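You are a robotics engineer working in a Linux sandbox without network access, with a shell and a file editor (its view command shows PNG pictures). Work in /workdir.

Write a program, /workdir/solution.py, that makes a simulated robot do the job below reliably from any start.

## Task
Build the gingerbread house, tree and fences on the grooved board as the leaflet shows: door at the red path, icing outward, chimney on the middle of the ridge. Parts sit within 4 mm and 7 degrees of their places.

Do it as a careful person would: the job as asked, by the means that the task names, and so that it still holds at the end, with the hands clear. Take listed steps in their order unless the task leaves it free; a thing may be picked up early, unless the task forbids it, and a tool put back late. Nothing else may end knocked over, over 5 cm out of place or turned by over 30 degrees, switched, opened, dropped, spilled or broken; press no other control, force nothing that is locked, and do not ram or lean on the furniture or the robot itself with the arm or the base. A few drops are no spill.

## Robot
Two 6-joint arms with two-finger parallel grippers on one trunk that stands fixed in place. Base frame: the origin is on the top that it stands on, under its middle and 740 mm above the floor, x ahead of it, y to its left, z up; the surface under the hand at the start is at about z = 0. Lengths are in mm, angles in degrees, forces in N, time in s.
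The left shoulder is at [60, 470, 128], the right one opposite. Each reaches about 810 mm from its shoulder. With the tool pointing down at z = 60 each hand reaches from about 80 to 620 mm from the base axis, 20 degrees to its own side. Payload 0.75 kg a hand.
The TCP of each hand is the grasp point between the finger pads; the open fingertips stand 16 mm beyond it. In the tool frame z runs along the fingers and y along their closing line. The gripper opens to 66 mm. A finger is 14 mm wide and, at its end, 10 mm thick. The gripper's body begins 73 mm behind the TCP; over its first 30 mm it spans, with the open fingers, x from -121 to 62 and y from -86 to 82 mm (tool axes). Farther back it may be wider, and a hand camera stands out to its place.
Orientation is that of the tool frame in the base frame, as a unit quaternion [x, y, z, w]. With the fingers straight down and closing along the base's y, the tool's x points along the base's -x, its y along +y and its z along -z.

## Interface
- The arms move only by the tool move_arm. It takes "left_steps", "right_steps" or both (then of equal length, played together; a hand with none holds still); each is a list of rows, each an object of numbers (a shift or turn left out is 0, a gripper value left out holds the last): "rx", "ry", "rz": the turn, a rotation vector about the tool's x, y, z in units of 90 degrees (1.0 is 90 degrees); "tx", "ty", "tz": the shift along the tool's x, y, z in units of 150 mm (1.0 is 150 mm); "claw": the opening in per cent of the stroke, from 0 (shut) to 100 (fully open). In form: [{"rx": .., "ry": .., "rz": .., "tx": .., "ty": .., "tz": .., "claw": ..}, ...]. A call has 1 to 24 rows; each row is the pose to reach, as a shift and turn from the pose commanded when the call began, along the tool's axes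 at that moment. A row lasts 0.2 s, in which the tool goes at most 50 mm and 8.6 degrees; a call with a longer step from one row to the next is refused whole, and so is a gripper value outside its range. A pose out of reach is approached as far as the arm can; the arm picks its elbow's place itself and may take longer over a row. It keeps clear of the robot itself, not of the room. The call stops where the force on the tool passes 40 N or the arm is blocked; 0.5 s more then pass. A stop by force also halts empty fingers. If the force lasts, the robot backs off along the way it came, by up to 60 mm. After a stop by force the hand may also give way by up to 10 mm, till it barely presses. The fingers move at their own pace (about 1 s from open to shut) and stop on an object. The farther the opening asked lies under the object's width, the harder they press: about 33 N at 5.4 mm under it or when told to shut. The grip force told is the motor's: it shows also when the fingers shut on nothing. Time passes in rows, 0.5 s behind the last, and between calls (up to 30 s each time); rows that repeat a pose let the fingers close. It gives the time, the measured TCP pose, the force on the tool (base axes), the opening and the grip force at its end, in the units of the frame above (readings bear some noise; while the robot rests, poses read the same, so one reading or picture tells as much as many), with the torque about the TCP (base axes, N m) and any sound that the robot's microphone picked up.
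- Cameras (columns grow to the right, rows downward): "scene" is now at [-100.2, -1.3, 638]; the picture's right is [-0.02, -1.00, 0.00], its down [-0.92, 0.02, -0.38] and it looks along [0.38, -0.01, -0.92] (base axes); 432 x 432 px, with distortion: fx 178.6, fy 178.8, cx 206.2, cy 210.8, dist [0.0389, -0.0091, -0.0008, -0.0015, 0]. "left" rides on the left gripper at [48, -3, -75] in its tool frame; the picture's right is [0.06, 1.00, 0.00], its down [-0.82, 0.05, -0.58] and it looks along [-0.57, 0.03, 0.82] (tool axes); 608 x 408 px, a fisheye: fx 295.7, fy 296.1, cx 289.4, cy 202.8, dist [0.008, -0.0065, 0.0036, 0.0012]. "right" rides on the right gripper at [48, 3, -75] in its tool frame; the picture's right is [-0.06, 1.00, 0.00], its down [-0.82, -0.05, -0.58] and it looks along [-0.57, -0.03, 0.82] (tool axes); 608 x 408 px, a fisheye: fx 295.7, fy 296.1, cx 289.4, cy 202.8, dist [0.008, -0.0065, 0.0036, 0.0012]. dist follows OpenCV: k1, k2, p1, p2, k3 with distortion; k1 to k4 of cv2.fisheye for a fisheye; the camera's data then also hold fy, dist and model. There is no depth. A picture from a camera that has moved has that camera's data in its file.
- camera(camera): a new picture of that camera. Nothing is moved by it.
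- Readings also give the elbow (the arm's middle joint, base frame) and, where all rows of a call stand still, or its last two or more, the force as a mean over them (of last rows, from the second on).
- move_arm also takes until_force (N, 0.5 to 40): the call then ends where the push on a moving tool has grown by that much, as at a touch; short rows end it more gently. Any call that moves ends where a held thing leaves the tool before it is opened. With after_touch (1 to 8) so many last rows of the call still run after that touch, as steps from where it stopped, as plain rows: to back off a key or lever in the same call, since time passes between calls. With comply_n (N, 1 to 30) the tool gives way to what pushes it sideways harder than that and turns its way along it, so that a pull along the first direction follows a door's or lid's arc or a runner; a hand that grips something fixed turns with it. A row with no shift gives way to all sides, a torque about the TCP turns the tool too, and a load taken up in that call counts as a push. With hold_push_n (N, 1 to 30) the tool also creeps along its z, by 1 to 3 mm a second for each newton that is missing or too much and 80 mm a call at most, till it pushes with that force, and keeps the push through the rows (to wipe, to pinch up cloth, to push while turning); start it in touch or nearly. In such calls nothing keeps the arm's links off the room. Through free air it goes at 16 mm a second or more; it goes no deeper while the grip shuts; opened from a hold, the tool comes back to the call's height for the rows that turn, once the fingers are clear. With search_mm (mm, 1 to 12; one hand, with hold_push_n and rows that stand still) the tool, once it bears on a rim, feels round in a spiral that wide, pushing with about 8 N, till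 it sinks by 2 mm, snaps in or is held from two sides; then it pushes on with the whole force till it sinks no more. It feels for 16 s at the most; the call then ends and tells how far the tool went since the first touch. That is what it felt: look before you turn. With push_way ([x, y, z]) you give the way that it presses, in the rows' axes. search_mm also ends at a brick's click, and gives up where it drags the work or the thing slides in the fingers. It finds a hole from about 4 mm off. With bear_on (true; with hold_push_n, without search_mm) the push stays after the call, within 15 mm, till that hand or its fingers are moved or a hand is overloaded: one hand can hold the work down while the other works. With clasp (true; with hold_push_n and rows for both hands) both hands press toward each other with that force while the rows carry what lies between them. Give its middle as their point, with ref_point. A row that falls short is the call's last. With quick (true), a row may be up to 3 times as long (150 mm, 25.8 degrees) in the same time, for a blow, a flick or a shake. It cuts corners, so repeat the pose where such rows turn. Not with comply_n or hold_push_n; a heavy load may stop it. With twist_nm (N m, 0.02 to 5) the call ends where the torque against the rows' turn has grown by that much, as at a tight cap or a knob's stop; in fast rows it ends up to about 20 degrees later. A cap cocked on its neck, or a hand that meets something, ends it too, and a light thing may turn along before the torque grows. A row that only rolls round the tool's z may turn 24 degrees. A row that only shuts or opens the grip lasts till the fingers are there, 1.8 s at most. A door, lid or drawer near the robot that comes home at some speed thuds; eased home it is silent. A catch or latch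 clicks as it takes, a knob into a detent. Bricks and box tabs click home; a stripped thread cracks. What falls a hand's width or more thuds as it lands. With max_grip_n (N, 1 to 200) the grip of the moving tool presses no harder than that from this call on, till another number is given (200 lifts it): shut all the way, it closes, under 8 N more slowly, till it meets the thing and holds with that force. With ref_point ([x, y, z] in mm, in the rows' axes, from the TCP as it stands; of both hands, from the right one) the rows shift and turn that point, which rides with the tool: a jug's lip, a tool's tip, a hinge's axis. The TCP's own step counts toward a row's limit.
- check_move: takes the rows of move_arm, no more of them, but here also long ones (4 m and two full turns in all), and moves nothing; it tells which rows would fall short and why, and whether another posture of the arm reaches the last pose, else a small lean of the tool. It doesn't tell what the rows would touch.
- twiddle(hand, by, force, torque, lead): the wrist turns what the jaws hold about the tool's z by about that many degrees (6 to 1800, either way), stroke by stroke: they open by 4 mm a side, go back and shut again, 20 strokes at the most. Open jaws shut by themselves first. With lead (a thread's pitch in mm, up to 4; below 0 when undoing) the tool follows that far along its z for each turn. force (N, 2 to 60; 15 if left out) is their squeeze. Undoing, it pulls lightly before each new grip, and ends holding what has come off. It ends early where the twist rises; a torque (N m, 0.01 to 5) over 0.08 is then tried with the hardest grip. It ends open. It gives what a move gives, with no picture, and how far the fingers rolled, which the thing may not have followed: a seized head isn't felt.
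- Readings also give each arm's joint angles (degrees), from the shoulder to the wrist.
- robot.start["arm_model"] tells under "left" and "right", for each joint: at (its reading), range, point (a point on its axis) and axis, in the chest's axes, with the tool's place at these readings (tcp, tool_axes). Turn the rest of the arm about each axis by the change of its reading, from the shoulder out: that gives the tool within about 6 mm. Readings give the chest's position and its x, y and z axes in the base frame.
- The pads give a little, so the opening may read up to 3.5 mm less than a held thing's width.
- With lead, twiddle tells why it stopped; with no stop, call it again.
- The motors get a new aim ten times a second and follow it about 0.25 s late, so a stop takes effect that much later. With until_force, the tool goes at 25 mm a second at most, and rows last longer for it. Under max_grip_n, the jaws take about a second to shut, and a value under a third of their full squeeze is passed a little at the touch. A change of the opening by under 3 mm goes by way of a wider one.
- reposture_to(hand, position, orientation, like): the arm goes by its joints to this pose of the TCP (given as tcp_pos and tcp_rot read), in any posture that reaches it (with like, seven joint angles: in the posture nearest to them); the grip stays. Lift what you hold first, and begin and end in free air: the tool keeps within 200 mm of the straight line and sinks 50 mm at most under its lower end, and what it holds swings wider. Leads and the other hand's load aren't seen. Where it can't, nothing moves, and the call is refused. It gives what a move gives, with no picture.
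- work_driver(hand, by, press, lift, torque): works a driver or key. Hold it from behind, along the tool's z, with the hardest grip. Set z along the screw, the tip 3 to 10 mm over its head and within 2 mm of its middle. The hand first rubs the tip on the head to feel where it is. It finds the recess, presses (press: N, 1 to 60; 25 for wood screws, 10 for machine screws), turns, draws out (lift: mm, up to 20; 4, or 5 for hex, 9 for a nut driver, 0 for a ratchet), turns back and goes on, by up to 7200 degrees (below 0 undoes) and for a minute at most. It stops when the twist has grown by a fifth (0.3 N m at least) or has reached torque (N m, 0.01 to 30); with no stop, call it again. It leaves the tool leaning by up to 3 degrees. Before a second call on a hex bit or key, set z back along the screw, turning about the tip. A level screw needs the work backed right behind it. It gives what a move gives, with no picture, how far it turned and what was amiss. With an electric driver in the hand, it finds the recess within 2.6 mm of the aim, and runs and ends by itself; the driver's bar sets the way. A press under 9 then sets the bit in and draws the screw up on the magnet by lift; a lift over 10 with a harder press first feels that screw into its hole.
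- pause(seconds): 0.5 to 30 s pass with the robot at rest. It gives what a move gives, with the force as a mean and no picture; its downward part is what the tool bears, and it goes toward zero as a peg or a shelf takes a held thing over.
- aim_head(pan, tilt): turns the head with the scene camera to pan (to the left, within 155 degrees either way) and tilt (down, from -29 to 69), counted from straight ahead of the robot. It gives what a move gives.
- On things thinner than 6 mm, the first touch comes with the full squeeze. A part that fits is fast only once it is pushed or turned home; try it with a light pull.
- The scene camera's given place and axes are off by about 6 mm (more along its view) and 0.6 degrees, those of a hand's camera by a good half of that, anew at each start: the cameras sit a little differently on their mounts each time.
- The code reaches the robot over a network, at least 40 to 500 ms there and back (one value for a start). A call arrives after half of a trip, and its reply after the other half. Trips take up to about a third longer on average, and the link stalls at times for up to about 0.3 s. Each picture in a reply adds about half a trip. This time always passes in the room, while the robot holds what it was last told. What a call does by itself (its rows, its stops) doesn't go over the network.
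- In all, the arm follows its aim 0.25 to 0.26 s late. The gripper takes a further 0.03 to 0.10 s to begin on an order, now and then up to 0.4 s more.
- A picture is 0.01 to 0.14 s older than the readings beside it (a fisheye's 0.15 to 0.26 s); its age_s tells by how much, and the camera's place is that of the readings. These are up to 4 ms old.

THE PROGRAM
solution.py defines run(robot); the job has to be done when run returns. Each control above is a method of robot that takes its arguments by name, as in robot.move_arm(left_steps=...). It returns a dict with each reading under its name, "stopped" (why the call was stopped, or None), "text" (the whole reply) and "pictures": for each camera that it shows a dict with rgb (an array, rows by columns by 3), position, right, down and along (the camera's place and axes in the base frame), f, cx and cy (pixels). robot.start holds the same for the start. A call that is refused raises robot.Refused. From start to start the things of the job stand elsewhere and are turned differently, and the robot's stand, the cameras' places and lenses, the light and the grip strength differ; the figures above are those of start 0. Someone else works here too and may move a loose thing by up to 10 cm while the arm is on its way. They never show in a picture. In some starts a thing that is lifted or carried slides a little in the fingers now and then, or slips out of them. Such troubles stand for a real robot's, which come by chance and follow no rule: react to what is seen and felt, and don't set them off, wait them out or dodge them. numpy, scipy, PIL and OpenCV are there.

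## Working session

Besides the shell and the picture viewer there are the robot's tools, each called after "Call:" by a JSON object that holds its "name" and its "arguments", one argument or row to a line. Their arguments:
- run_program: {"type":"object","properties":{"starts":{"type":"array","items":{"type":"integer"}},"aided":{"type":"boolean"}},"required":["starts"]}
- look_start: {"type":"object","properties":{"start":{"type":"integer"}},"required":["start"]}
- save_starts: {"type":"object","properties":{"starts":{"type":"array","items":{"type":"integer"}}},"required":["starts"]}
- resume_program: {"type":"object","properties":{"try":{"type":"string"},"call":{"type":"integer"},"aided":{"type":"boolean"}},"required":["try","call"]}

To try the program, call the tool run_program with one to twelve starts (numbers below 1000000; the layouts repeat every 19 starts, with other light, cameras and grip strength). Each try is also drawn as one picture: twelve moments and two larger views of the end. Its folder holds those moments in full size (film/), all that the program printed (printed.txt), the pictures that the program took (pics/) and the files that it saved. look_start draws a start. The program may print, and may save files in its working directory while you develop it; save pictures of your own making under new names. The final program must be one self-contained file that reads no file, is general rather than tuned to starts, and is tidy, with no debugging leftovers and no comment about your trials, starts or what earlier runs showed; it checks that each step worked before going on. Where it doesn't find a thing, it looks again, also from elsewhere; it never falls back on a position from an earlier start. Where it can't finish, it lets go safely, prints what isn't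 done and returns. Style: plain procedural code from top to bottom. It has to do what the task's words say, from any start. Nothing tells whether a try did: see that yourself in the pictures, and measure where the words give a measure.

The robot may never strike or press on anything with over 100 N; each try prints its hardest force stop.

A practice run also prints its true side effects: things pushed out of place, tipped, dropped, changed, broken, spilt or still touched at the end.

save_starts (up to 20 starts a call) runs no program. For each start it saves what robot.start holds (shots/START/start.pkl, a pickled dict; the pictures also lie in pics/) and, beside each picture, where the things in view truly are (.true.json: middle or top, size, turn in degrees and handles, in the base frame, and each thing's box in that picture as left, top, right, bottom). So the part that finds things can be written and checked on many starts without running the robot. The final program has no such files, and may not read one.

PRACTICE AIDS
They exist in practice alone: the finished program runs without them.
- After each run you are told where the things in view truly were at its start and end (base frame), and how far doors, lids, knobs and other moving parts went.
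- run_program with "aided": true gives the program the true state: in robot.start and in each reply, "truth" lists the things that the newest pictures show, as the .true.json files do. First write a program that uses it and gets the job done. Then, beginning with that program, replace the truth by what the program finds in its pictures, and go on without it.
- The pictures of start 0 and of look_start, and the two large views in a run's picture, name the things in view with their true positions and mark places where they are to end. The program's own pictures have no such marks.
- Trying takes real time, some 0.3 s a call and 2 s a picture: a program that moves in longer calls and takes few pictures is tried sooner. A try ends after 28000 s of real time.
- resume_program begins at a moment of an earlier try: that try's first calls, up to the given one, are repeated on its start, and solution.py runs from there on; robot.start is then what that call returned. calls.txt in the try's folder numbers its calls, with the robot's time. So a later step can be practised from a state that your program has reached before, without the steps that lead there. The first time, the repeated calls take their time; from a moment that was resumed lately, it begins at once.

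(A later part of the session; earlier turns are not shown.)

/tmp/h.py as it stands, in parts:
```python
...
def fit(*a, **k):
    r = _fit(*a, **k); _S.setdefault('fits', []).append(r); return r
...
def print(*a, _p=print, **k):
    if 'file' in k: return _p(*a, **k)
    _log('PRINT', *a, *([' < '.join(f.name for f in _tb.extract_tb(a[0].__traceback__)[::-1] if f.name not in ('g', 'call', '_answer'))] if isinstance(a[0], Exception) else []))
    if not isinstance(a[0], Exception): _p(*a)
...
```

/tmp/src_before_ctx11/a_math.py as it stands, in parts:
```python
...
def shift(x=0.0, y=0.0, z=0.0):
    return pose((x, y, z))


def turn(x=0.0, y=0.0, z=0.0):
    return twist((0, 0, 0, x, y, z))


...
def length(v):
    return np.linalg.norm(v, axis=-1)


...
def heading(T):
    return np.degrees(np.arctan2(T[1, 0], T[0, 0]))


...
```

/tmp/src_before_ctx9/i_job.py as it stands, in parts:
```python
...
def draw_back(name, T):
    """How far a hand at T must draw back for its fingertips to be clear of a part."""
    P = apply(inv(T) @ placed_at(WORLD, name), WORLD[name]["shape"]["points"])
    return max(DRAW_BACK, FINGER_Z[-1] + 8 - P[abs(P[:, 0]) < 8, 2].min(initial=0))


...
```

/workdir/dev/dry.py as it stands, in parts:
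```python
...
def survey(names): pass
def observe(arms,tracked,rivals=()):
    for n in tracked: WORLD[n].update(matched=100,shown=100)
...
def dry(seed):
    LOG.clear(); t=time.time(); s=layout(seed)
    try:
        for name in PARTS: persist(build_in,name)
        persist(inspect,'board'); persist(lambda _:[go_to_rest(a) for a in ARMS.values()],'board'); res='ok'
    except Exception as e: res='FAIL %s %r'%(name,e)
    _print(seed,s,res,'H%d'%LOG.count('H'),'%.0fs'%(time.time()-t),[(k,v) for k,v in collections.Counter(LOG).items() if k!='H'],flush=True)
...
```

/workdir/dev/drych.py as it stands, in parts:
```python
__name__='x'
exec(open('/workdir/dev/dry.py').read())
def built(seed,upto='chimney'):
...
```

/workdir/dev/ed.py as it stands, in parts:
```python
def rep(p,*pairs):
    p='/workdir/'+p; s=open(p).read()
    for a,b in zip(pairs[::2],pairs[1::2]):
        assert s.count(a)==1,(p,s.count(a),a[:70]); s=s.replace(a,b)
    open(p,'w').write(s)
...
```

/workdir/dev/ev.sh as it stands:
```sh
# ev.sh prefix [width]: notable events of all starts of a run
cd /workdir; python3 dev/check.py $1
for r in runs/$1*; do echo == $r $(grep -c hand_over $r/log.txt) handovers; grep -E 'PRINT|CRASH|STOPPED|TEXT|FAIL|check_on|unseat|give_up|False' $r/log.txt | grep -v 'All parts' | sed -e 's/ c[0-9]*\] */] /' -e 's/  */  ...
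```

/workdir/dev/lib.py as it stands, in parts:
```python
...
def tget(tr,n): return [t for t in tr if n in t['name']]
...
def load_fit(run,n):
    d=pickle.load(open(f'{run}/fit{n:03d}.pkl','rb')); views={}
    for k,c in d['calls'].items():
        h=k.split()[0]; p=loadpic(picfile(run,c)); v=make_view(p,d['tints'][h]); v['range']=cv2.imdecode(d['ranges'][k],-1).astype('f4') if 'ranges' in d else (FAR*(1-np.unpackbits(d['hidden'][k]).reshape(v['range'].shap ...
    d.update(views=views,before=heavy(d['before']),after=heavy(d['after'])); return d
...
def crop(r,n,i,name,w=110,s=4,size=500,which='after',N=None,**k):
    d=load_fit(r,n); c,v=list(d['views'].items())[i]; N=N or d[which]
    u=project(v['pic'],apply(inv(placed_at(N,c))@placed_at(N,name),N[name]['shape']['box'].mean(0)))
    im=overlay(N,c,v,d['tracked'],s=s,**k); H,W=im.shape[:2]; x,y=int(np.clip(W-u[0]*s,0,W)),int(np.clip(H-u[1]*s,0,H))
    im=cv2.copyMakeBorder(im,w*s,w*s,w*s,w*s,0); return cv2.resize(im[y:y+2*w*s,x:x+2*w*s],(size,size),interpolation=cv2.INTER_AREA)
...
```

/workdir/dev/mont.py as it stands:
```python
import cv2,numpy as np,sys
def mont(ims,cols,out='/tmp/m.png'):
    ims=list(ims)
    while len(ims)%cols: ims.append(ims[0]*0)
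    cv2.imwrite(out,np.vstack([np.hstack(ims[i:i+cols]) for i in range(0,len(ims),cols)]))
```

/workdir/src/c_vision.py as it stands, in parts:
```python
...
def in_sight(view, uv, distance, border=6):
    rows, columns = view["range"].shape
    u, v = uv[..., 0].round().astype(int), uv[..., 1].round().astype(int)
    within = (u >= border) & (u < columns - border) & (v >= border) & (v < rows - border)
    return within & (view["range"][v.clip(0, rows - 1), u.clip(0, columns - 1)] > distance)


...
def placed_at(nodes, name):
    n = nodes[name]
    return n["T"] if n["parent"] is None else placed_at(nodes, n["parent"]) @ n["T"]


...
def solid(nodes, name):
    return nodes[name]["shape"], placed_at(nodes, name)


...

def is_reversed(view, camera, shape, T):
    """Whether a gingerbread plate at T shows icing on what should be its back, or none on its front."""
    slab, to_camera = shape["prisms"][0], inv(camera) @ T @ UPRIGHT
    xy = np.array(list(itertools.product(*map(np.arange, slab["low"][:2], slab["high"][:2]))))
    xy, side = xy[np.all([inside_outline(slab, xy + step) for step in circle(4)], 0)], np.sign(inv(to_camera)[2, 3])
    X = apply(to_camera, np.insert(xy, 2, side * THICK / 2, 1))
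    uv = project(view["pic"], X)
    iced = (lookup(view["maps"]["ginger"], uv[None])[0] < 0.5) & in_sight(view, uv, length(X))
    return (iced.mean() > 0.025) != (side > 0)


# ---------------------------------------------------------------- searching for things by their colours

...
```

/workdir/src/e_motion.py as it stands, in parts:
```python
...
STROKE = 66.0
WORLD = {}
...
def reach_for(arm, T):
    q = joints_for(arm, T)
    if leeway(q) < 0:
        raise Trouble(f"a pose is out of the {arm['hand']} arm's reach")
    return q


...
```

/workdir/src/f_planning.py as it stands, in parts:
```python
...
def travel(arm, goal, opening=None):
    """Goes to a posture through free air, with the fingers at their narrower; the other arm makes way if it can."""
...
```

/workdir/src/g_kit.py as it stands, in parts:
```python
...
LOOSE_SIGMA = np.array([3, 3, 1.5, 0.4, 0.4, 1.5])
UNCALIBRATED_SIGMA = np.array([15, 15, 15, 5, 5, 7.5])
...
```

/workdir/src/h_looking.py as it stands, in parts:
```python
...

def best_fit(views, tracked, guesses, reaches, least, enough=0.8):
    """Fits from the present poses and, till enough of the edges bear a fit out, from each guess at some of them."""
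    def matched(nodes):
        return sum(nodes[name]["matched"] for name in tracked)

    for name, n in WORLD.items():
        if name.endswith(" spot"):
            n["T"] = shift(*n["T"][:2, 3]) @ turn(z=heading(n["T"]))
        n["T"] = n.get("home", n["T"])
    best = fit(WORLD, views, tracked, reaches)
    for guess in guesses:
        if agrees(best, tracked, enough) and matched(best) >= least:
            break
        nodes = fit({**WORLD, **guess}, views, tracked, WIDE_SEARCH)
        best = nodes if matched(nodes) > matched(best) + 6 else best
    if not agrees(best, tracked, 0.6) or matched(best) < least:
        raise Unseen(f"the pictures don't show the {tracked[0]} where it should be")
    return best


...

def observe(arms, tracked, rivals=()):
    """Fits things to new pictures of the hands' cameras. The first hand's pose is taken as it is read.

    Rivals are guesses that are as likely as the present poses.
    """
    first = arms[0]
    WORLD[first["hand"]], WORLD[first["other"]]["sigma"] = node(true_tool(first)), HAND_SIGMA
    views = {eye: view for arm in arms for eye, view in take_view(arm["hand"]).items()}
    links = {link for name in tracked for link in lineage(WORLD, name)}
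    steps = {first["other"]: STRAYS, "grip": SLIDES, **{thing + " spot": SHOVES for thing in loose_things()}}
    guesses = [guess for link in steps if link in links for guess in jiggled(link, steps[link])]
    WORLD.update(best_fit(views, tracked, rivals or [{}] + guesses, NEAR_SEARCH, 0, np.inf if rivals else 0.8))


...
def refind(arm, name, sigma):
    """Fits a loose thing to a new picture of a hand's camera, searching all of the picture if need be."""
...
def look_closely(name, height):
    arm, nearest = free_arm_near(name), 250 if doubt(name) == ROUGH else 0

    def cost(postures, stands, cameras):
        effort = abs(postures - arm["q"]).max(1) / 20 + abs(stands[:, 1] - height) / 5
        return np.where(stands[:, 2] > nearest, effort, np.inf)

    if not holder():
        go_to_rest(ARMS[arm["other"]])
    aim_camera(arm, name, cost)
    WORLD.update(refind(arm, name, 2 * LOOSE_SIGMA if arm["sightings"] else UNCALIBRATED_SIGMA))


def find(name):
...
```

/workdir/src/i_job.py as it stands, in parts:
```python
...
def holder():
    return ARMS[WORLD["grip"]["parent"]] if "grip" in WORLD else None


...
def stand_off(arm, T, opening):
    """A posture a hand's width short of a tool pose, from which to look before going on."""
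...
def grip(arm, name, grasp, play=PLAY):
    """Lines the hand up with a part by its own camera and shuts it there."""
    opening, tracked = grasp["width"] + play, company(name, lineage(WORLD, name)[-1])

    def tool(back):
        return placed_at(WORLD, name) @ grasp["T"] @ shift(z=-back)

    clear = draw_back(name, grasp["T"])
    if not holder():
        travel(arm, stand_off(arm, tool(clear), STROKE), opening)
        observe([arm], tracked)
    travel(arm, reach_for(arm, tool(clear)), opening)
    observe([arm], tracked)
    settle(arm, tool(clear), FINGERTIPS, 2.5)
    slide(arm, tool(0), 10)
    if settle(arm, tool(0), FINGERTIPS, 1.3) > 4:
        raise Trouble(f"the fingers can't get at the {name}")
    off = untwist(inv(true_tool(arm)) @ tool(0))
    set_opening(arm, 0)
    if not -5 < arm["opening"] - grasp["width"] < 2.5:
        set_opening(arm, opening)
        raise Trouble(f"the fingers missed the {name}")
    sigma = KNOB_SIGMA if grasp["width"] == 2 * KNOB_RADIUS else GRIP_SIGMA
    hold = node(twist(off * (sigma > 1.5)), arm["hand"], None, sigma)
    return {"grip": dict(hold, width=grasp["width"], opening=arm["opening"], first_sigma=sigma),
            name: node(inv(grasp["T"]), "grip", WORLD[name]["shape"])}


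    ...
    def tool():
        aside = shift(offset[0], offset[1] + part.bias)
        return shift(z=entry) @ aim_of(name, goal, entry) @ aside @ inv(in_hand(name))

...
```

```bash
cd /workdir; sh dev/ev.sh 031 150 20
```

```text
031_start205 [598 t1715 c543] 0.9/0 1.4/0 1.4/0 1.9/0 2.1/1 0.7/1 0.6/0 1.0/0 1.7/0 0.8/0 0.8/0 troubles 11
031_start207 [622 t1581 c573] 0.8/0 0.7/0 0.3/1 0.2/0 1.2/1 0.6/1 1.1/0 1.1/1 1.8/2 0.9/1 1.0/0 troubles 11 wallrac@218 [3, 0, 0, 0]
031_start208 [690 t1880 c608] 0.7/0 1.4/0 1.0/0 1.1/0 1.1/1 2.0/1 0.4/0 0.7/0 0.6/0 1.4/0 0.9/0 troubles 11
031_start217 [610 t1680 c579] 0.9/0 1.2/0 0.5/0 0.8/0 0.8/1 0.5/1 0.8/0 0.6/0 0.5/0 1.8/0 0.8/0 troubles 13
== runs/031_start205 2 handovers
[98 t390] PRINT MOVE wall rack 50 -40 12
[104 t414] fit#25 FAIL x6 l wiga 0/69 wara 0/70 fiwa 1/96 sewa 1/93 | wall rack spot[ 1.9 0.5 -0.3 0. 0. 0.2]
[104 t414] PRINT the pictures don't show the window gable where it should be best_fit < best_fit < observe < grip < pick < carry_on < carry_on < build
[108 t423] unseat window gable
[114 t457] check_on window gable
[191 t627] PRINT MOVE board -40 45 15
[193 t644] PRINT there is no free way for the left arm travel < grip < pick < carry_on < carry_on < build_in < build_in < persist
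[201 t666] unseat second wall
[207 t695] check_on second wall
[247 t778] PRINT MOVE roof rack 30 60 -10
[253 t800] fit#53 FAIL x6 r firo 9/84 rora 4/46 sero 1/47 lotr 0/0 uptr 0/17 fife 0/0 sefe 0/0 | roof rack spot[-1.3 -1.1 -0.1 0.1 0. -0.9] first roof
[253 t800] PRINT the pictures don't show the first roof where it should be best_fit < best_fit < observe < grip < pick < carry_on < carry_on < build_i
[257 t807] unseat first roof
[262 t836] check_on first roof
[329 t974] PRINT MOVE chimney 60 50 40
[329 t974] PRINT no grasp brings the chimney to its place plan_carry < carry_on < carry_on < build_in < build_in < persist
[370 t1098] PRINT MOVE board 12 -15 4
[499 t1372] PRINT MOVE roof rack 20 15 5
[504 t1392] fit#104 FAIL x6 r sefe 0/50 rora 13/71 | roof rack spot[-0.6 -3.2 -1. -0.1 -0.1 0.3]
[504 t1392] PRINT the pictures don't show the second fence where it should be best_fit < best_fit < observe < grip < pick < carry_on < carry_on < buil
== runs/031_start207 2 handovers
[97 t344] PRINT MOVE wall rack 50 -40 12
[102 t364] fit#25 FAIL x6 l wiga 0/128 wara 0/84 fiwa 0/96 sewa 7/95 | wall rack spot[ 2.1 0.1 -0.4 0. 0. 0.1]
[102 t364] PRINT the pictures don't show the window gable where it should be best_fit < best_fit < observe < grip < pick < carry_on < carry_on < build
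[106 t372] unseat window gable
[112 t405] check_on window gable
[191 t554] PRINT MOVE board -40 45 15
[193 t570] PRINT there is no free way for the left arm travel < grip < pick < carry_on < carry_on < build_in < build_in < persist
[201 t588] unseat second wall
[207 t618] check_on second wall
[253 t700] PRINT MOVE roof rack 30 60 -10
[260 t722] fit#53 FAIL x6 r firo 7/85 rora 3/52 sero 2/42 lotr 0/0 uptr 0/17 fife 0/0 sefe 0/0 | roof rack spot[ 0. 0.5 -0.1 0. 0.1 -0.3] first roof[-
[260 t722] PRINT the pictures don't show the first roof where it should be best_fit < best_fit < observe < grip < pick < carry_on < carry_on < build_i
[264 t728] unseat first roof
[269 t758] check_on first roof
[345 t888] PRINT MOVE chimney 60 50 40
[345 t888] PRINT no grasp brings the chimney to its place plan_carry < carry_on < carry_on < build_in < build_in < persist
[356 t954] fit#75 FAIL x1 r ch 11/46 | chimney spot[ 0.1 -2.3 -0.2 0.1 0. 0.3]
[394 t1020] PRINT MOVE board 12 -15 4
[514 t1242] PRINT MOVE roof rack 20 15 5
[521 t1271] fit#108 FAIL x6 r sefe 0/30 rora 4/47 | roof rack spot[ 3.4 0.3 -0.1 -0. 0. -0.8]
== runs/031_start208 5 handovers
[92 t352] PRINT MOVE wall rack 50 -40 12
[96 t367] fit#25 FAIL x6 l wiga 3/78 wara 0/22 fiwa 2/75 sewa 6/88 | wall rack spot[ 1.5 -0.3 0. -0. 0. 0.1] window gable[ 0. 0. 0. -0.4 0. -0. ]
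[96 t367] PRINT the pictures don't show the window gable where it should be best_fit < best_fit < observe < grip < pick < carry_on < carry_on < build_
[100 t376] unseat window gable
[106 t412] check_on window gable
[180 t583] sink left first wall -> False [-3.5 -2.6 -1.7 -0.1 0. 0.1] rocks 2
[200 t611] PRINT MOVE board -40 45 15
[219 t674] fit#46 FAIL x14 l+r sewa 157/168 bo 11/271 doga 1/172 wiga 5/134 fiwa 7/160 | board spot[ 3.4 0.1 0.5 -0.1 -0.2 0.9] right[ 0.3 -0.6 1.4 -0
[219 t674] PRINT the pictures don't show the second wall where it should be best_fit < best_fit < observe < place < carry_on < carry_on < build_in < b
[268 t797] PRINT MOVE roof rack 30 60 -10
[273 t814] fit#54 FAIL x6 r firo 7/86 rora 5/42 sero 3/52 lotr 0/0 uptr 0/17 fife 0/0 sefe 0/0 | roof rack spot[ 0.2 -1.1 0.3 0.1 -0.1 -0.3] first roo
[273 t814] PRINT the pictures don't show the first roof where it should be best_fit < best_fit < observe < grip < pick < carry_on < carry_on < build_i
[277 t821] unseat first roof
[282 t849] check_on first roof
[349 t997] PRINT MOVE chimney 60 50 40
[360 t1026] PRINT the fingers missed the chimney grip < pick < carry_on < carry_on < build_in < build_in < persist
[403 t1121] PRINT MOVE board 12 -15 4
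[581 t1538] PRINT MOVE roof rack 20 15 5
[586 t1555] fit#113 FAIL x6 r sefe 0/62 rora 7/98 | roof rack spot[-0.5 -0. 0. -0. -0. -0.5]
[586 t1555] PRINT the pictures don't show the second fence where it should be best_fit < best_fit < observe < grip < pick < carry_on < carry_on < buil
== runs/031_start217 1 handovers
[98 t364] PRINT MOVE wall rack 50 -40 12
[104 t388] fit#25 FAIL x6 l wiga 0/126 wara 1/64 fiwa 1/96 sewa 1/73 | wall rack spot[ 1.5 1.6 -0.1 0. 0. -0. ]
[104 t388] PRINT the pictures don't show the window gable where it should be best_fit < best_fit < observe < grip < pick < carry_on < carry_on < build
[108 t397] unseat window gable
[113 t425] check_on window gable
[195 t579] PRINT MOVE board -40 45 15
[212 t638] fit#45 FAIL x14 l+r sewa 92/95 bo 11/255 doga 1/121 wiga 1/138 fiwa 8/134 | board spot[-1.5 2.8 0.2 -0. -0. -0.3] right[ 0.4 0.4 0.5 -0.1 0
[212 t638] PRINT the pictures don't show the second wall where it should be best_fit < best_fit < observe < place < carry_on < carry_on < build_in < b
[258 t757] PRINT MOVE roof rack 30 60 -10
[264 t778] fit#53 FAIL x6 r firo 8/86 rora 6/46 sero 3/48 lotr 0/6 uptr 0/34 fife 0/0 sefe 0/0 | roof rack spot[ 0.4 -1.9 0.5 0. 0. -0.7] first roof[-
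[264 t778] PRINT the pictures don't show the first roof where it should be best_fit < best_fit < observe < grip < pick < carry_on < carry_on < build_i
[268 t785] unseat first roof
[275 t818] check_on first roof
[343 t953] PRINT MOVE chimney 60 50 40
[348 t982] fit#71 FAIL x6 r ch 2/72 | chimney spot[ 0.3 0.5 -0.1 -0. 0. 0.1]
[348 t982] PRINT the pictures don't show the chimney where it should be best_fit < best_fit < observe < grip < pick < carry_on < carry_on < build_in <
[361 t1032] PRINT no grasp brings the chimney to its place plan_carry < carry_on < carry_on < build_in < build_in < persist
[372 t1082] PRINT no grasp brings the chimney to its place plan_carry < carry_on < carry_on < build_in < build_in < persist
[432 t1253] PRINT MOVE board 12 -15 4
[550 t1494] PRINT MOVE roof rack 20 15 5
```

```bash
cd /workdir; awk -F'[][ ]' '$2>=349 && $2<=361' runs/031_start208/log.txt | sed -e 's/  */ /g' | cut -c1-170 | head -20; echo;  awk -F'[][ ]' '$2>=348 && $2<=400' runs/031_start217/log.txt | sed -e 's/  */ /g' | cut -c1-150 | grep -E 'plan_carry|fit|hand_over|aside|pick|place'; ls runs/031_start217/state03[4-9]*
```

```text
[349 t997 c353] fit#71 OK x1 l+r sero 103/107 bo 194/204 doga 17/20 wiga 14/19 fiwa 0/0 sewa 51/53 firo 25/25 | board spot[-0.5 1.8 0.6 0.1 -0.1 0. ] second roof[-0.1 0.4
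[349 t997 c353] misplacement second roof 1.2 mm 0.4 deg [-1. 0.8 0.5 0.3 0. -0.1] drift [ 0.3 0.3 -0.2]
[349 t997 c353] PRINT MOVE chimney 60 50 40
[349 t997 c355] plan_carry chimney -> right cost 1.9 goal tcp [-0.3 0. 40. ] z [ 0.2 0. -1. ]
[349 t997 c355] pick right chimney
[354 t1018 c358] set_opening right -> 42.6 reads 42.2
[355 t1018 c358] fit#72 OK x1 r ch 0/0 | 
[357 t1021 c358] fit#73 OK x1 r ch 0/0 | 
[359 t1025 c358] set_opening right -> 0.0 reads 0.2
[360 t1026 c358] set_opening right -> 42.6 reads 42.5
[360 t1026 c358] TROUBLE in pick right chimney : the fingers missed the chimney
[360 t1026 c358] PRINT the fingers missed the chimney grip < pick < carry_on < carry_on < build_in < build_in < persist
[360 t1026 c358] recover chimney
[360 t1026 c358] retreat left
[361 t1028 c358] retreat right

[348 t982 c322] fit#71 FAIL x6 r ch 2/72 | chimney spot[ 0.3 0.5 -0.1 -0. 0. 0.1]
[348 t982 c322] TROUBLE in pick right chimney : the pictures don't show the chimney where it should be
[348 t982 c322] PRINT the pictures don't show the chimney where it should be best_fit < best_fit < observe < grip < pick < carry_on < carry_on < build
[355 t1012 c341] fit#72 OK x1 l bo 161/173 doga 23/23 wiga 4/4 fiwa 0/0 sewa 0/0 firo 81/82 sero 4/4 | board spot[-0.9 -1.7 -0.6 -0.2 -0. -0. ]
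[359 t1024 c346] fit#73 OK x4 r ch 71/71 | chimney[ 0. 0. 0. 0. -39.7 -0.8] chimney spot[-59.1 -50.1 0.9 -0.1 0.1 -0.2]
[361 t1032 c350] fit#74 OK x4 r ch 104/106 | chimney spot[ 4. 0.2 -8.7 0.5 -0.9 -0. ]
[361 t1032 c361] TROUBLE in plan_carry chimney : no grasp brings the chimney to its place
[361 t1032 c361] PRINT no grasp brings the chimney to its place plan_carry < carry_on < carry_on < build_in < build_in < persist
[367 t1066 c375] fit#75 OK x1 l bo 166/178 doga 19/19 wiga 5/5 fiwa 0/0 sewa 0/0 firo 100/100 sero 4/4 | board spot[ 0.1 0.2 -0.4 -0.2 0. 0.1]
[370 t1076 c378] fit#76 OK x6 r ch 133/137 | chimney spot[-4.3 -0.9 0.5 -0.2 0.4 0.4]
[372 t1082 c380] fit#77 OK x4 r ch 111/118 | chimney spot[ 4.1 1. -7.4 0.4 -0.6 -0.5]
[372 t1082 c389] TROUBLE in plan_carry chimney : no grasp brings the chimney to its place
[372 t1082 c389] PRINT no grasp brings the chimney to its place plan_carry < carry_on < carry_on < build_in < build_in < persist
[378 t1114 c406] fit#78 OK x1 l bo 202/217 doga 3/3 wiga 21/26 fiwa 0/0 sewa 0/0 firo 84/87 sero 3/3 | board spot[-0.5 0. -0.4 -0.2 0. -0. ]
[381 t1129 c409] fit#79 OK x6 r ch 135/140 | chimney spot[-4.1 -1.2 1.7 -0.1 0.2 0.2]
[383 t1135 c412] fit#80 OK x4 r ch 103/108 | chimney spot[-0.6 1.1 1.5 0.6 0.2 0. ]
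[383 t1135 c423] plan_carry chimney -> right cost 6.6 relay tcp [ 0. 9.8 22.3] z [-0. -1. 0.2]
[383 t1135 c423] pick right chimney
[386 t1155 c423] fit#81 OK x1 r ch 103/109 | chimney spot[ 0.9 0.1 1.7 0. -0.1 -0.1]
[388 t1157 c423] fit#82 OK x1 r ch 113/125 | chimney spot[-0.1 -0.3 1.1 0.1 -0.1 -0.3]
[391 t1164 c433] plan_carry chimney -> right cost 5.6 relay tcp [ 0. 10.8 22.3] z [-0. -1. 0.2]
[391 t1164 c433] hand_over right chimney
[397 t1189 c435] fit#83 OK x7 l+r ch 145/185 | right[-0.3 -2.3 1.3 0. -0. 0. ] grip[-0.4 0.2 -0.3 0.5 0.3 0.2]
runs/031_start217/state0343.pkl
runs/031_start217/state0353.pkl
runs/031_start217/state0355.pkl
runs/031_start217/state0361.pkl
runs/031_start217/state0365.pkl
runs/031_start217/state0367.pkl
runs/031_start217/state0372.pkl
runs/031_start217/state0376.pkl
runs/031_start217/state0378.pkl
runs/031_start217/state0383.pkl
runs/031_start217/state0391.pkl
```

```bash
cd /workdir; rm -f /tmp/m.png; cat > /tmp/a.py <<'EOF'
exec(open('/workdir/dev/lib.py').read())
r='runs/031_start217'
for n in (74,77,80):
    d=load_fit(r,n); N=d['after']; print(n,(placed_at(N,'chimney')@shift(z=26)).round(1)[:3].T.tolist(),placed_at(N,'right eye')[:3,3],tget(d['truth'],'chimney')[0]['centre'])
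mont([crop(r,74,0,'chimney',w=60,s=5,size=450),crop(r,77,0,'chimney',w=60,s=5,size=450),crop(r,80,0,'chimney',w=60,s=5,size=450),crop('runs/031_start208',72,0,'chimney',w=150,s=3,size=450,allpts=True),crop('runs/031_start208',73,0,'chimney',w=150,s=3,size=450,allpts=True)],3)
EOF
python3 /tmp/a.py
```

```text
74 [[0.9, 0.4, 0.0], [-0.0, 0.0, 1.0], [0.4, -0.9, 0.0], [312.6, -421.9, 2.7]] [ 266.14 -446.72  242.45] [316.0, -425.0, 12.0]
77 [[0.9, 0.4, 0.0], [-0.0, 0.0, 1.0], [0.4, -0.9, 0.0], [312.4, -421.7, 3.9]] [ 274.96 -443.33  197.41] [316.0, -425.0, 12.0]
80 [[0.9, 0.4, 0.0], [-0.0, 0.0, 1.0], [0.4, -0.9, 0.0], [308.0, -421.7, 12.6]] [ 308.34 -462.49  198.62] [316.0, -425.0, 12.0]
```

View /tmp/m.png

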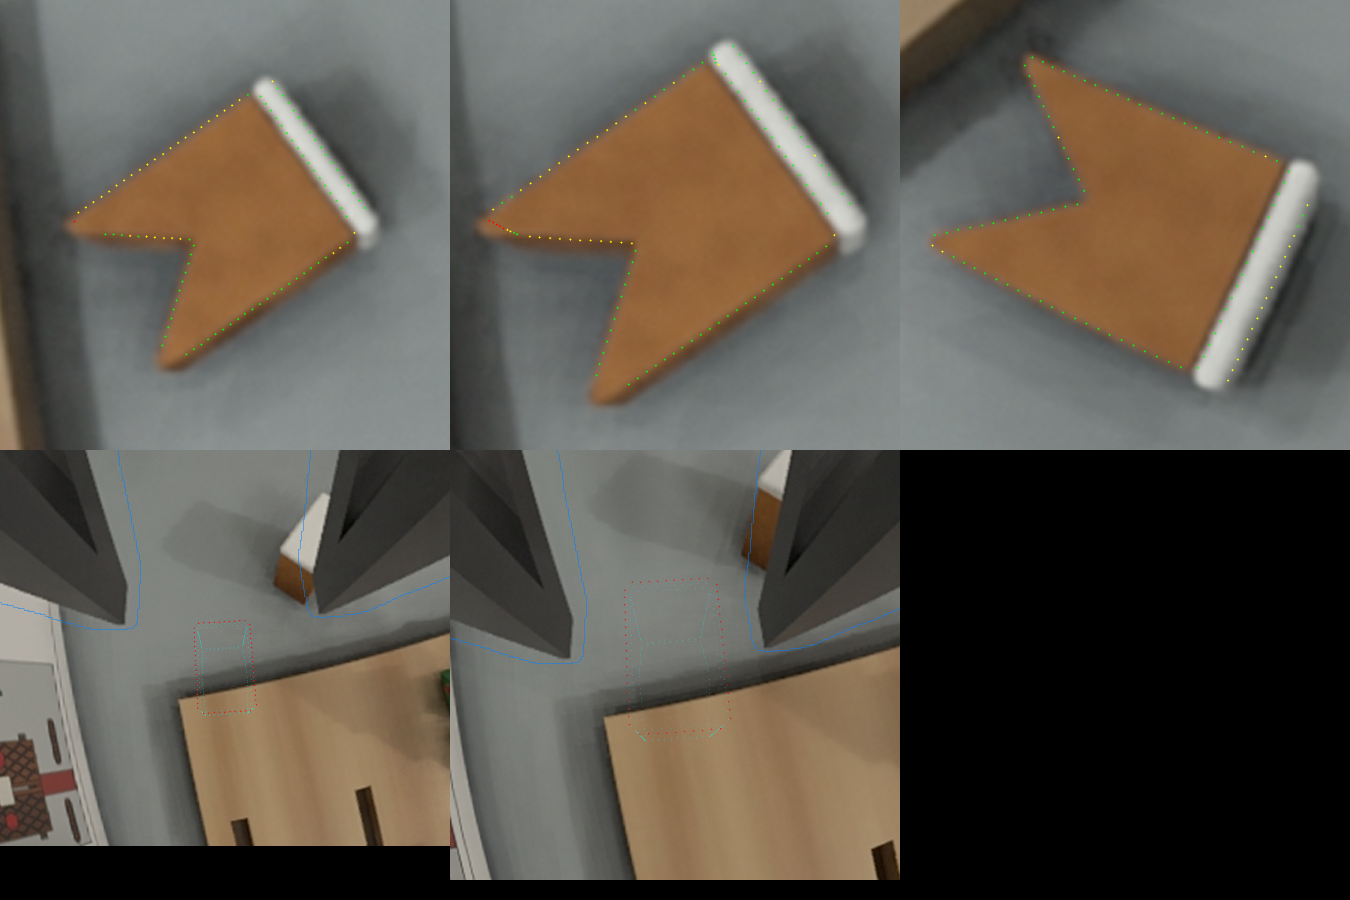

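```bash
cd /workdir; cat > /tmp/e.py <<'EOF'
exec(open('dev/ed.py').read())
rep('src/h_looking.py',
'''def best_fit(views, tracked, guesses, reaches, least, enough=0.8):''',
'''def level():
    """Takes loose things to stand flat on the table, and seated parts to be where they were last confirmed."""
    for name, n in WORLD.items():
        if name.endswith(" spot"):
            n["T"] = shift(*n["T"][:2, 3]) @ turn(z=heading(n["T"]))
        n["T"] = n.get("home", n["T"])


def best_fit(views, tracked, guesses, reaches, least, enough=0.8):''',
'''    for name, n in WORLD.items():
        if name.endswith(" spot"):
            n["T"] = shift(*n["T"][:2, 3]) @ turn(z=heading(n["T"]))
        n["T"] = n.get("home", n["T"])
    best = fit(''',
'''    level()
    best = fit(''',
'def observe(arms, tracked, rivals=()):','def observe(arms, tracked, rivals=(), least=0):',
'NEAR_SEARCH, 0, np.inf if rivals else 0.8))','NEAR_SEARCH, least, np.inf if rivals else 0.8))',
'''    WORLD.update(refind(arm, name, 2 * LOOSE_SIGMA if arm["sightings"] else UNCALIBRATED_SIGMA))
''',
'''    WORLD.update(refind(arm, name, 2 * LOOSE_SIGMA if arm["sightings"] else UNCALIBRATED_SIGMA))
    level()
''')
rep('src/i_job.py',
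'''    clear = draw_back(name, grasp["T"])
    if not holder():
        travel(arm, stand_off(arm, tool(clear), STROKE), opening)
        observe([arm], tracked)
    travel(arm, reach_for(arm, tool(clear)), opening)
    observe([arm], tracked)
''',
'''    clear, least = draw_back(name, grasp["T"]), 0 if holder() else 15
    if not holder():
        travel(arm, stand_off(arm, tool(clear), STROKE), opening)
        observe([arm], tracked, least=least)
    travel(arm, reach_for(arm, tool(clear)), opening)
    observe([arm], tracked, least=least)
''')
rep('dev/dry.py','def observe(arms,tracked,rivals=()):','def observe(arms,tracked,rivals=(),least=0):')
EOF
python3 /tmp/e.py
cat > /tmp/a.py <<'EOF'
import re,glob,numpy as np
R=[]
for f in sorted(glob.glob('runs/02[4678]*/log.txt')+glob.glob('runs/03*/log.txt')):
    k=0
    for l in open(f):
        if re.search(r'\] pick ',l): k=2
        elif 'fit#' in l and k:
            k-=1; m=np.array([(int(a),int(b)) for a,b in re.findall(r' (\d+)/(\d+)',l.split('|')[0])]).sum(0)
            if 'OK' in l: R.append((m[0],m[1],f[5:17],l.split(']')[1][:40]))
            else: k=0
print(len(R)); [print(*r) for r in sorted(R)[:12]]
EOF
python3 /tmp/a.py
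```

```text
932
0 0 031_start208    fit#72 OK x1 r ch 0/0 | 

0 0 031_start208    fit#73 OK x1 r ch 0/0 | 

48 82 027_start149    fit#75 OK x6 r ch 48/82 | chimney spo
49 58 027_start120    fit#73 OK x1 r ch 49/58 | chimney spo
49 64 030_start202    fit#67 OK x1 r ch 49/64 | chimney spo
51 62 027_start151    fit#62 OK x1 r ch 51/62 | chimney spo
51 65 026_start126    fit#77 OK x1 r ch 51/65 | chimney spo
52 79 028_start149    fit#67 OK x6 r ch 52/79 | chimney spo
53 64 030_start196    fit#73 OK x1 r ch 53/64 | chimney spo
53 80 024_start111    fit#85 OK x6 r ch 53/80 | chimney spo
54 56 031_start208    fit#77 OK x1 r ch 54/56 | chimney spo
56 56 024_start107    fit#69 OK x1 r ch 56/56 | chimney spo
```

```bash
cd /workdir; sed -i 's/0 if holder() else 15/0 if holder() else 30/' src/i_job.py; cat dev/hooks.py dev/x_drop.py > /tmp/h.py; sh dev/mk.sh /tmp/h.py
```

```text
(no output)
```

Call:
{"name": "run_program", "arguments": {
  "starts": [223,221],
  "aided": true
}}

```text
start 223: the program ran to its end; ended at 4260 s after 1300 calls; force stops 0; side effects: none; picture: runs/032_start223/film.png
truly, at the start (base frame, mm): grooved white board middle [334.0, -37.0, 10.0], turned 7.0 degrees; gingerbread gable with the door middle [388.0, 268.0, 76.0], turned -72.0 degrees; gingerbread gable with the window middle [441.0, 285.0, 76.0], turned -72.0 degrees; gingerbread side wall middle [281.0, 232.0, 34.0], turned -72.0 degrees; gingerbread roof panel middle [387.0, -262.0, 53.0], turned -90.0 degrees; gingerbread fence middle [286.0, -240.0, 31.0], turned -90.0 degrees; gingerbread side wall middle [335.0, 250.0, 34.0], turned -72.0 degrees; gingerbread roof panel middle [449.0, -262.0, 53.0], turned -90.0 degrees; gingerbread fence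 middle [286.0, -340.0, 31.0], turned -90.0 degrees; lower half of the tree middle [336.0, -240.0, 41.0], turned -90.0 degrees; upper half of the tree middle [336.0, -340.0, 53.0], turned -90.0 degrees; gingerbread chimney middle [457.0, -444.0, 27.0], turned -44.0 degrees; wall rack middle [361.0, 259.0, 9.0], turned -72.0 degrees; roof rack middle [370.0, -290.0, 9.0], turned -90.0 degrees; green staff t-shirt middle [607.0, 143.0, 44.0]; gingerbread house leaflet middle [638.0, -247.0, 133.0], turned -88.0 degrees
truly, at the end (base frame, mm): grooved white board middle [334.0, -37.0, 10.0], turned 7.0 degrees; gingerbread gable with the door middle [298.0, -61.0, 76.0], turned 8.0 degrees; gingerbread gable with the window middle [286.0, 28.0, 76.0], turned -172.0 degrees; gingerbread side wall middle [334.0, -11.0, 48.0], turned 98.0 degrees; gingerbread roof panel middle [251.0, -22.0, 114.0], turned -82.0 degrees; gingerbread fence middle [246.0, -125.0, 31.0], turned 7.0 degrees; gingerbread side wall middle [250.0, -23.0, 48.0], turned -82.0 degrees; gingerbread roof panel middle [498.0, -263.0, 24.0], turned -90.0 degrees; gingerbread fence middle [364.0, -110.0, 31.0], turned 8.0 degrees; lower half of the tree middle [344.0, -526.0, 4.0], turned -157.0 degrees; upper half of the tree middle [421.0, 11.0, 63.0], turned 97.0 degrees; gingerbread chimney middle [306.0, -14.0, 47.0], turned 8.0 degrees; wall rack middle [365.0, 270.0, 9.0], turned -69.0 degrees; green staff t-shirt middle [607.0, 143.0, 44.0]; roof rack middle [369.0, -290.0, 9.0], turned -90.0 degrees
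solution.py:1524: RuntimeWarning: invalid value encountered in multiply
  return all(group[:, 0].sum() + 8 >= share * group[:, 1].sum() for group in np.split(counts, [tracked[0] in PARTS]))
CRASH KeyError('matched')

start 221: the program ran to its end; ended at 2931 s after 872 calls; force stops 0; side effects: none; picture: runs/032_start221/film.png
truly, at the start (base frame, mm): grooved white board middle [253.0, -63.0, 10.0], turned -71.0 degrees; gingerbread gable with the door middle [337.0, 230.0, 76.0], turned -96.0 degrees; gingerbread gable with the window middle [392.0, 225.0, 76.0], turned -96.0 degrees; gingerbread side wall middle [225.0, 241.0, 34.0], turned -96.0 degrees; gingerbread roof panel middle [349.0, -319.0, 53.0], turned -93.0 degrees; gingerbread fence middle [249.0, -292.0, 31.0], turned -93.0 degrees; gingerbread side wall middle [281.0, 235.0, 34.0], turned -96.0 degrees; gingerbread roof panel middle [410.0, -322.0, 53.0], turned -93.0 degrees; gingerbread fence middle [244.0, -392.0, 31.0], turned -93.0 degrees; lower half of the tree middle [299.0, -295.0, 41.0], turned -93.0 degrees; upper half of the tree middle [294.0, -394.0, 53.0], turned -93.0 degrees; gingerbread chimney middle [339.0, -497.0, 27.0], turned -97.0 degrees; wall rack middle [309.0, 233.0, 9.0], turned -96.0 degrees; roof rack middle [330.0, -346.0, 9.0], turned -93.0 degrees; green staff t-shirt middle [557.0, 93.0, 44.0]; gingerbread house leaflet middle [568.0, -363.0, 133.0], turned -90.0 degrees
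truly, at the end (base frame, mm): grooved white board middle [253.0, -63.0, 10.0], turned -71.0 degrees; gingerbread gable with the door middle [222.0, -31.0, 76.0], turned -71.0 degrees; gingerbread gable with the window middle [307.0, -2.0, 76.0], turned -71.0 degrees; gingerbread side wall middle [278.0, -57.0, 48.0], turned 19.0 degrees; gingerbread roof panel middle [460.0, -14.0, 17.0], turned -104.0 degrees; gingerbread fence middle [149.0, 8.0, 31.0], turned -71.0 degrees; gingerbread side wall middle [251.0, 23.0, 48.0], turned -161.0 degrees; gingerbread roof panel middle [278.0, -55.0, 114.0], turned -161.0 degrees; gingerbread fence middle [187.0, -106.0, 31.0], turned -71.0 degrees; lower half of the tree middle [316.0, -140.0, 41.0], turned -71.0 degrees; upper half of the tree middle [317.0, -139.0, 63.0], turned -161.0 degrees; gingerbread chimney middle [267.0, -22.0, 51.0], turned -71.0 degrees; roof rack middle [330.0, -346.0, 9.0], turned -93.0 degrees; wall rack middle [316.0, 247.0, 9.0], turned -90.0 degrees; gingerbread house leaflet middle [569.0, -363.0, 133.0], turned -90.0 degrees
All parts are in their places.
```

```bash
cd /workdir; for r in runs/032_start221 runs/032_start223; do echo == $r; grep -E 'PRINT|CRASH|STOPPED|DROP|SKIP|is_reversed' $r/log.txt | sed -e 's/ c[0-9]*\] */] /' -e 's/  */ /g' -e 's/ < carry_on < carry_on < build_in < persist//' -e 's/best_fit < //g' -e "s/the pictures don't show/UNSEEN/" -e 's/ where it should be//' -e 's/ t[0-9]*\]/]/' | cut -c1-150 | uniq -f1 -c | sed -e 's/^ *//' | head -70; done
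```

```text
== runs/032_start221
1 [72] DROP door gable A [439.7 450.3 45.7]
1 [74] PRINT dropped on purpose _drop < pick
2 [104] is_reversed -> False
1 [163] DROP window gable A [470.5 420.3 44.3]
1 [165] PRINT dropped on purpose _drop < pick
2 [197] is_reversed -> True
1 [245] DROP first wall A [468.9 462.8 44.4]
1 [247] PRINT dropped on purpose _drop < pick
2 [277] is_reversed -> False
1 [328] DROP second wall B [230.6 240.1 34.2]
1 [330] PRINT dropped on purpose _drop < pick
1 [438] DROP first roof A [427.4 -31.4 44.4]
1 [440] PRINT dropped on purpose _drop < pick
1 [472] PRINT no grasp brings the first roof to its place plan_carry
2 [495] PRINT the fingers missed the first roof grip < pick < pick
1 [516] SKIP first roof
1 [533] DROP second roof B [ 417.9 -327.1 31.8]
1 [535] PRINT dropped on purpose _drop < pick
1 [631] PRINT UNSEEN the chimney observe < confirm < place
3 [669] PRINT no grasp brings the chimney to its place plan_carry
1 [710] SKIP chimney
1 [850] DROP second fence C [ 191. -108.5 40.8]
1 [852] PRINT dropped on purpose _drop < enter < <genexpr> < <genexpr> < insert < <genexpr> < place
1 [871] PRINT All parts are in their places.
== runs/032_start223
1 [72] DROP door gable A [292.1 450.4 45.7]
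1 [74] PRINT dropped on purpose _drop < pick
1 [115] is_reversed -> False
1 [117] is_reversed -> True
1 [127] PRINT there is no free way for the left arm travel < hand_over
1 [191] DROP window gable A [291.9 448.6 44.3]
1 [193] PRINT dropped on purpose _drop < pick
2 [224] is_reversed -> False
1 [270] DROP first wall A [319.4 461.1 44.3]
1 [272] PRINT dropped on purpose _drop < pick
2 [302] is_reversed -> False
1 [396] DROP second wall B [282. 237.7 32.2]
1 [398] PRINT dropped on purpose _drop < pick
1 [460] DROP first roof A [ 379.7 -430.7 45.6]
1 [462] PRINT dropped on purpose _drop < pick
2 [497] PRINT UNSEEN the first roof observe < grip < pick < pick
1 [575] DROP second roof B [ 458.8 -258.2 33.2]
1 [577] PRINT dropped on purpose _drop < pick
3 [622] PRINT the second roof is nowhere to be seen find < seek
1 [710] SKIP second roof
1 [728] DROP chimney A [219.8 162.1 46.8]
1 [730] PRINT dropped on purpose _drop < pick
1 [824] PRINT UNSEEN the chimney observe < confirm < place
2 [869] PRINT the chimney is nowhere to be seen find < seek
1 [902] SKIP chimney
1 [917] DROP lower tree A [ 271.3 -434.9 44.6]
1 [919] PRINT dropped on purpose _drop < pick
1 [923] STOPPED stopped in row 10 (right hand): the held thing left the tool; the commanded pose is now the measured one | t: 3072.2 left_tcp_pos: [271.
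1 [923] PRINT the right arm was stopped: stopped in row 10 (right hand): the held thing left the tool; the commanded pose is now the measured one send <
1 [971] PRINT UNSEEN the lower tree observe < place
1 [981] PRINT UNSEEN the lower tree observe < check_grip < recover < persist
1 [981] SKIP lower tree
1 [1017] DROP upper tree A [ 469.2 -431.6 44.3]
1 [1019] PRINT dropped on purpose _drop < pick
1 [1058] PRINT UNSEEN the upper tree observe < grip < pick < pick
1 [1130] DROP first fence A [222.5 160.3 45.8]
1 [1132] PRINT dropped on purpose _drop < pick
1 [1280] DROP second fence C [ 367.1 -105.5 40.1]
1 [1282] PRINT dropped on purpose _drop < enter < <genexpr> < <genexpr> < insert < <genexpr> < place
1 [1300] CRASH KeyError('matched') inspect:2175 < persist:2159 < persist:2318 < run:2204 < run:2294
1 [1300] PRINT CRASH KeyError('matched')
```

```bash
cd /workdir; awk -F'[][ ]' '$2>=165 && $2<=200' runs/032_start221/log.txt | grep -E 'fit#|is_rev' | cut -c1-200;  awk -F'[][ ]' '$2>=100 && $2<=118' runs/032_start223/log.txt | grep -E 'fit#|is_rev' | cut -c1-200; grep -B1 is_reversed runs/032_start22*/log.txt | grep -o -E '032_start[0-9]+|fit#[0-9]+|is_reversed.*' | tr '\n' ' '
```

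```text
[173 t655 c316]   fit#39 OK x1 r bo 196/237 doga 99/108 | board spot[-0.4 -4.4 -0.3 -0.   0.6  0.2]
[175 t664 c319]   fit#40 FAIL x6 r wiga 0/187 bo 66/66 doga 27/27 | board spot[ 1.5  2.6  0.5  0.3  0.1 -0.1]
[177 t670 c322]   fit#41 FAIL x6 r wiga 4/144 bo 164/172 doga 109/120 | board spot[ 2.7  1.7  1.   0.5  0.2 -0.1] window gable[-0.2  0.   0.1  0.  -0.6  0. ]
[180 t684 c329]   fit#42 FAIL x6 r wiga 1/112 bo 106/108 doga 137/141 | board spot[-0.2 -1.1 -0.9 -0.3  0.2  0.1] window gable[-0.   0.1  0.  -0.2 -0.1 -0. ]
[185 t700 c334]   fit#43 OK x1 l wara 146/152 fiwa 61/71 sewa 83/97 | wall rack spot[ 0.2 -0.3 -1.8  0.   0.5  0.3]
[187 t706 c336]   fit#44 FAIL x6 l wiga 5/160 wara 54/54 fiwa 5/5 sewa 0/0 | wall rack spot[-0.6  0.8 -1.7 -0.   0.2 -0.1] window gable[ 0.   0.4  0.  -0.3 -0.  -0.1]
[189 t712 c339]   fit#45 FAIL x6 l wiga 4/151 wara 54/57 fiwa 63/69 sewa 41/46 | wall rack spot[-1.4 -1.4 -3.   0.7  0.2  0.1] window gable[-1.   0.6  0.6  0.4 -0.5 -0.1]
[192 t726 c346]   fit#46 FAIL x6 l wiga 4/140 wara 44/54 fiwa 7/7 sewa 37/37 | wall rack spot[ 1.4  1.8 -2.3  0.1 -0.5  0.3] window gable[-0.7 -0.1 -0.7 -2.9  1.1 -1.1]
[197 t745 c358]   fit#47 OK x4 l wiga 207/209 | window gable spot[-1.2  3.  -3.4 -0.1  0.4  0.9]
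[197 t745 c359]   is_reversed  -> True
[199 t754 c364]   fit#48 OK x3 l wiga 154/173 | window gable[   0.    0.    0.   -0.   -0. -180.] window gable spot[ 0.5  0.9 -4.1 -0.1  0.1  0.1]
[199 t754 c364]   is_reversed  -> True
[102 t456 c230]   fit#26 OK x4 r wara 50/80 wiga 33/71 fiwa 0/0 sewa 0/0 | wall rack[   0.    0.    0.   -0.   -0. -155.] wall rack spot[-80.3 663.3  -2.6  -0.    0.7   1.1]
[105 t466 c237]   fit#27 OK x2 l wara 85/89 wiga 141/147 fiwa 89/102 sewa 64/70 | wall rack[ 0.  0.  0.  0.  0. 83.] wall rack spot[ -9.8 -19.8  -1.6  -0.1   0.1  -0.9]
[107 t478 c240]   fit#28 FAIL x6 l doga 19/153 wara 21/27 wiga 104/105 fiwa 48/48 sewa 0/0 | wall rack spot[ 0.7  0.2 -1.9  0.1  0.1  0.4] door gable[-0.3 -1.5 -0.5  1.4 -1.  -0.4]
[109 t483 c242]   fit#29 FAIL x6 l doga 8/128 wara 30/38 wiga 93/93 fiwa 34/54 sewa 8/8 | wall rack spot[ 0.2  0.9 -1.2  0.   0.2 -0. ] door gable[ 0.   0.4  0.  -2.3  1.  -1.2]
[111 t488 c245]   fit#30 FAIL x6 l doga 17/116 wara 106/118 wiga 155/160 fiwa 82/96 sewa 85/96 | wall rack spot[ 0.8  0.2 -1.1  0.   0.1  0.2] door gable[ 1.1 -0.1 -1.2  1.2  0.4 -0. ]
[115 t500 c255]   fit#31 OK x6 l doga 173/286 | door gable[  0. -19.   0.  -0.  -1.   0.] door gable spot[-8.4 -2.  -5.4  0.3  0.1 -1. ]
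[115 t500 c255]   is_reversed  -> False
[117 t510 c262]   fit#32 OK x6 l doga 142/225 | door gable[ 0. 19. -0.  0.  0.  0.] door gable spot[ 1.9 -1.7  4.9 -0.2 -0.8 -0.2]
[117 t510 c262]   is_reversed  -> True
032_start221 fit#28 032_start221 is_reversed  -> False 032_start221 fit#29 032_start221 is_reversed  -> False 032_start221 fit#47 032_start221 is_reversed  -> True 032_start221 fit#48 032_start221 is_reversed  -> True 032_start221 fit#66 032_start221 is_reversed  -> False 032_start221 fit#67 032_start221 is_reversed  -> False 032_start223 fit#31 032_start223 is_reversed  -> False 032_start223 fit#32 032_start223 is_reversed  -> True 032_start223 fit#55 032_start223 is_reversed  -> False 032_start223 fit#56 032_start223 is_reversed  -> False 032_start223 fit#74 032_start223 is_reversed  -> False 032_start223 fit#75 032_start223 is_reversed  -> False 
```

```bash
cd /workdir; rm -f /tmp/m.png; cat > /tmp/a.py <<'EOF'
exec(open('/workdir/dev/lib.py').read())
src=open('/workdir/src/c_vision.py').read(); i=src.index('def is_reversed'); j=src.index('# ---------------------------------------------------------------- searching')
exec(src[i:j].replace('return (iced.mean() > 0.025) != (side > 0)','return round(iced.mean(),3),side,in_sight(view,uv,length(X)).mean().round(2)'))
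ims=[]
for r,ns in (('221',(28,29,47,48,66,67)),('223',(31,32,55,56,74,75))):
    r='runs/032_start'+r
    for n in ns:
        d=load_fit(r,n); name=d['tracked'][0]; c,v=list(d['views'].items())[0]; N=d['after']
        print(r[-3:],n,name,is_reversed(v,placed_at(N,c),*solid(N,name)))
        ims.append(crop(r,n,0,name,w=110,s=2,size=300))
mont(ims,4)
EOF
python3 /tmp/a.py
```

```text
221 28 door gable (np.float64(0.26), np.float64(1.0), np.float64(1.0))
221 29 door gable (np.float64(0.483), np.float64(1.0), np.float64(1.0))
221 47 window gable (np.float64(0.045), np.float64(-1.0), np.float64(1.0))
221 48 window gable (np.float64(0.206), np.float64(-1.0), np.float64(1.0))
221 66 first wall (np.float64(0.44), np.float64(1.0), np.float64(1.0))
221 67 first wall (np.float64(0.574), np.float64(1.0), np.float64(1.0))
223 31 door gable (np.float64(0.032), np.float64(1.0), np.float64(1.0))
223 32 door gable (np.float64(0.0), np.float64(1.0), np.float64(0.89))
223 55 window gable (np.float64(0.235), np.float64(1.0), np.float64(1.0))
223 56 window gable (np.float64(0.588), np.float64(1.0), np.float64(0.97))
223 74 first wall (np.float64(0.294), np.float64(1.0), np.float64(1.0))
223 75 first wall (np.float64(0.228), np.float64(1.0), np.float64(1.0))
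```

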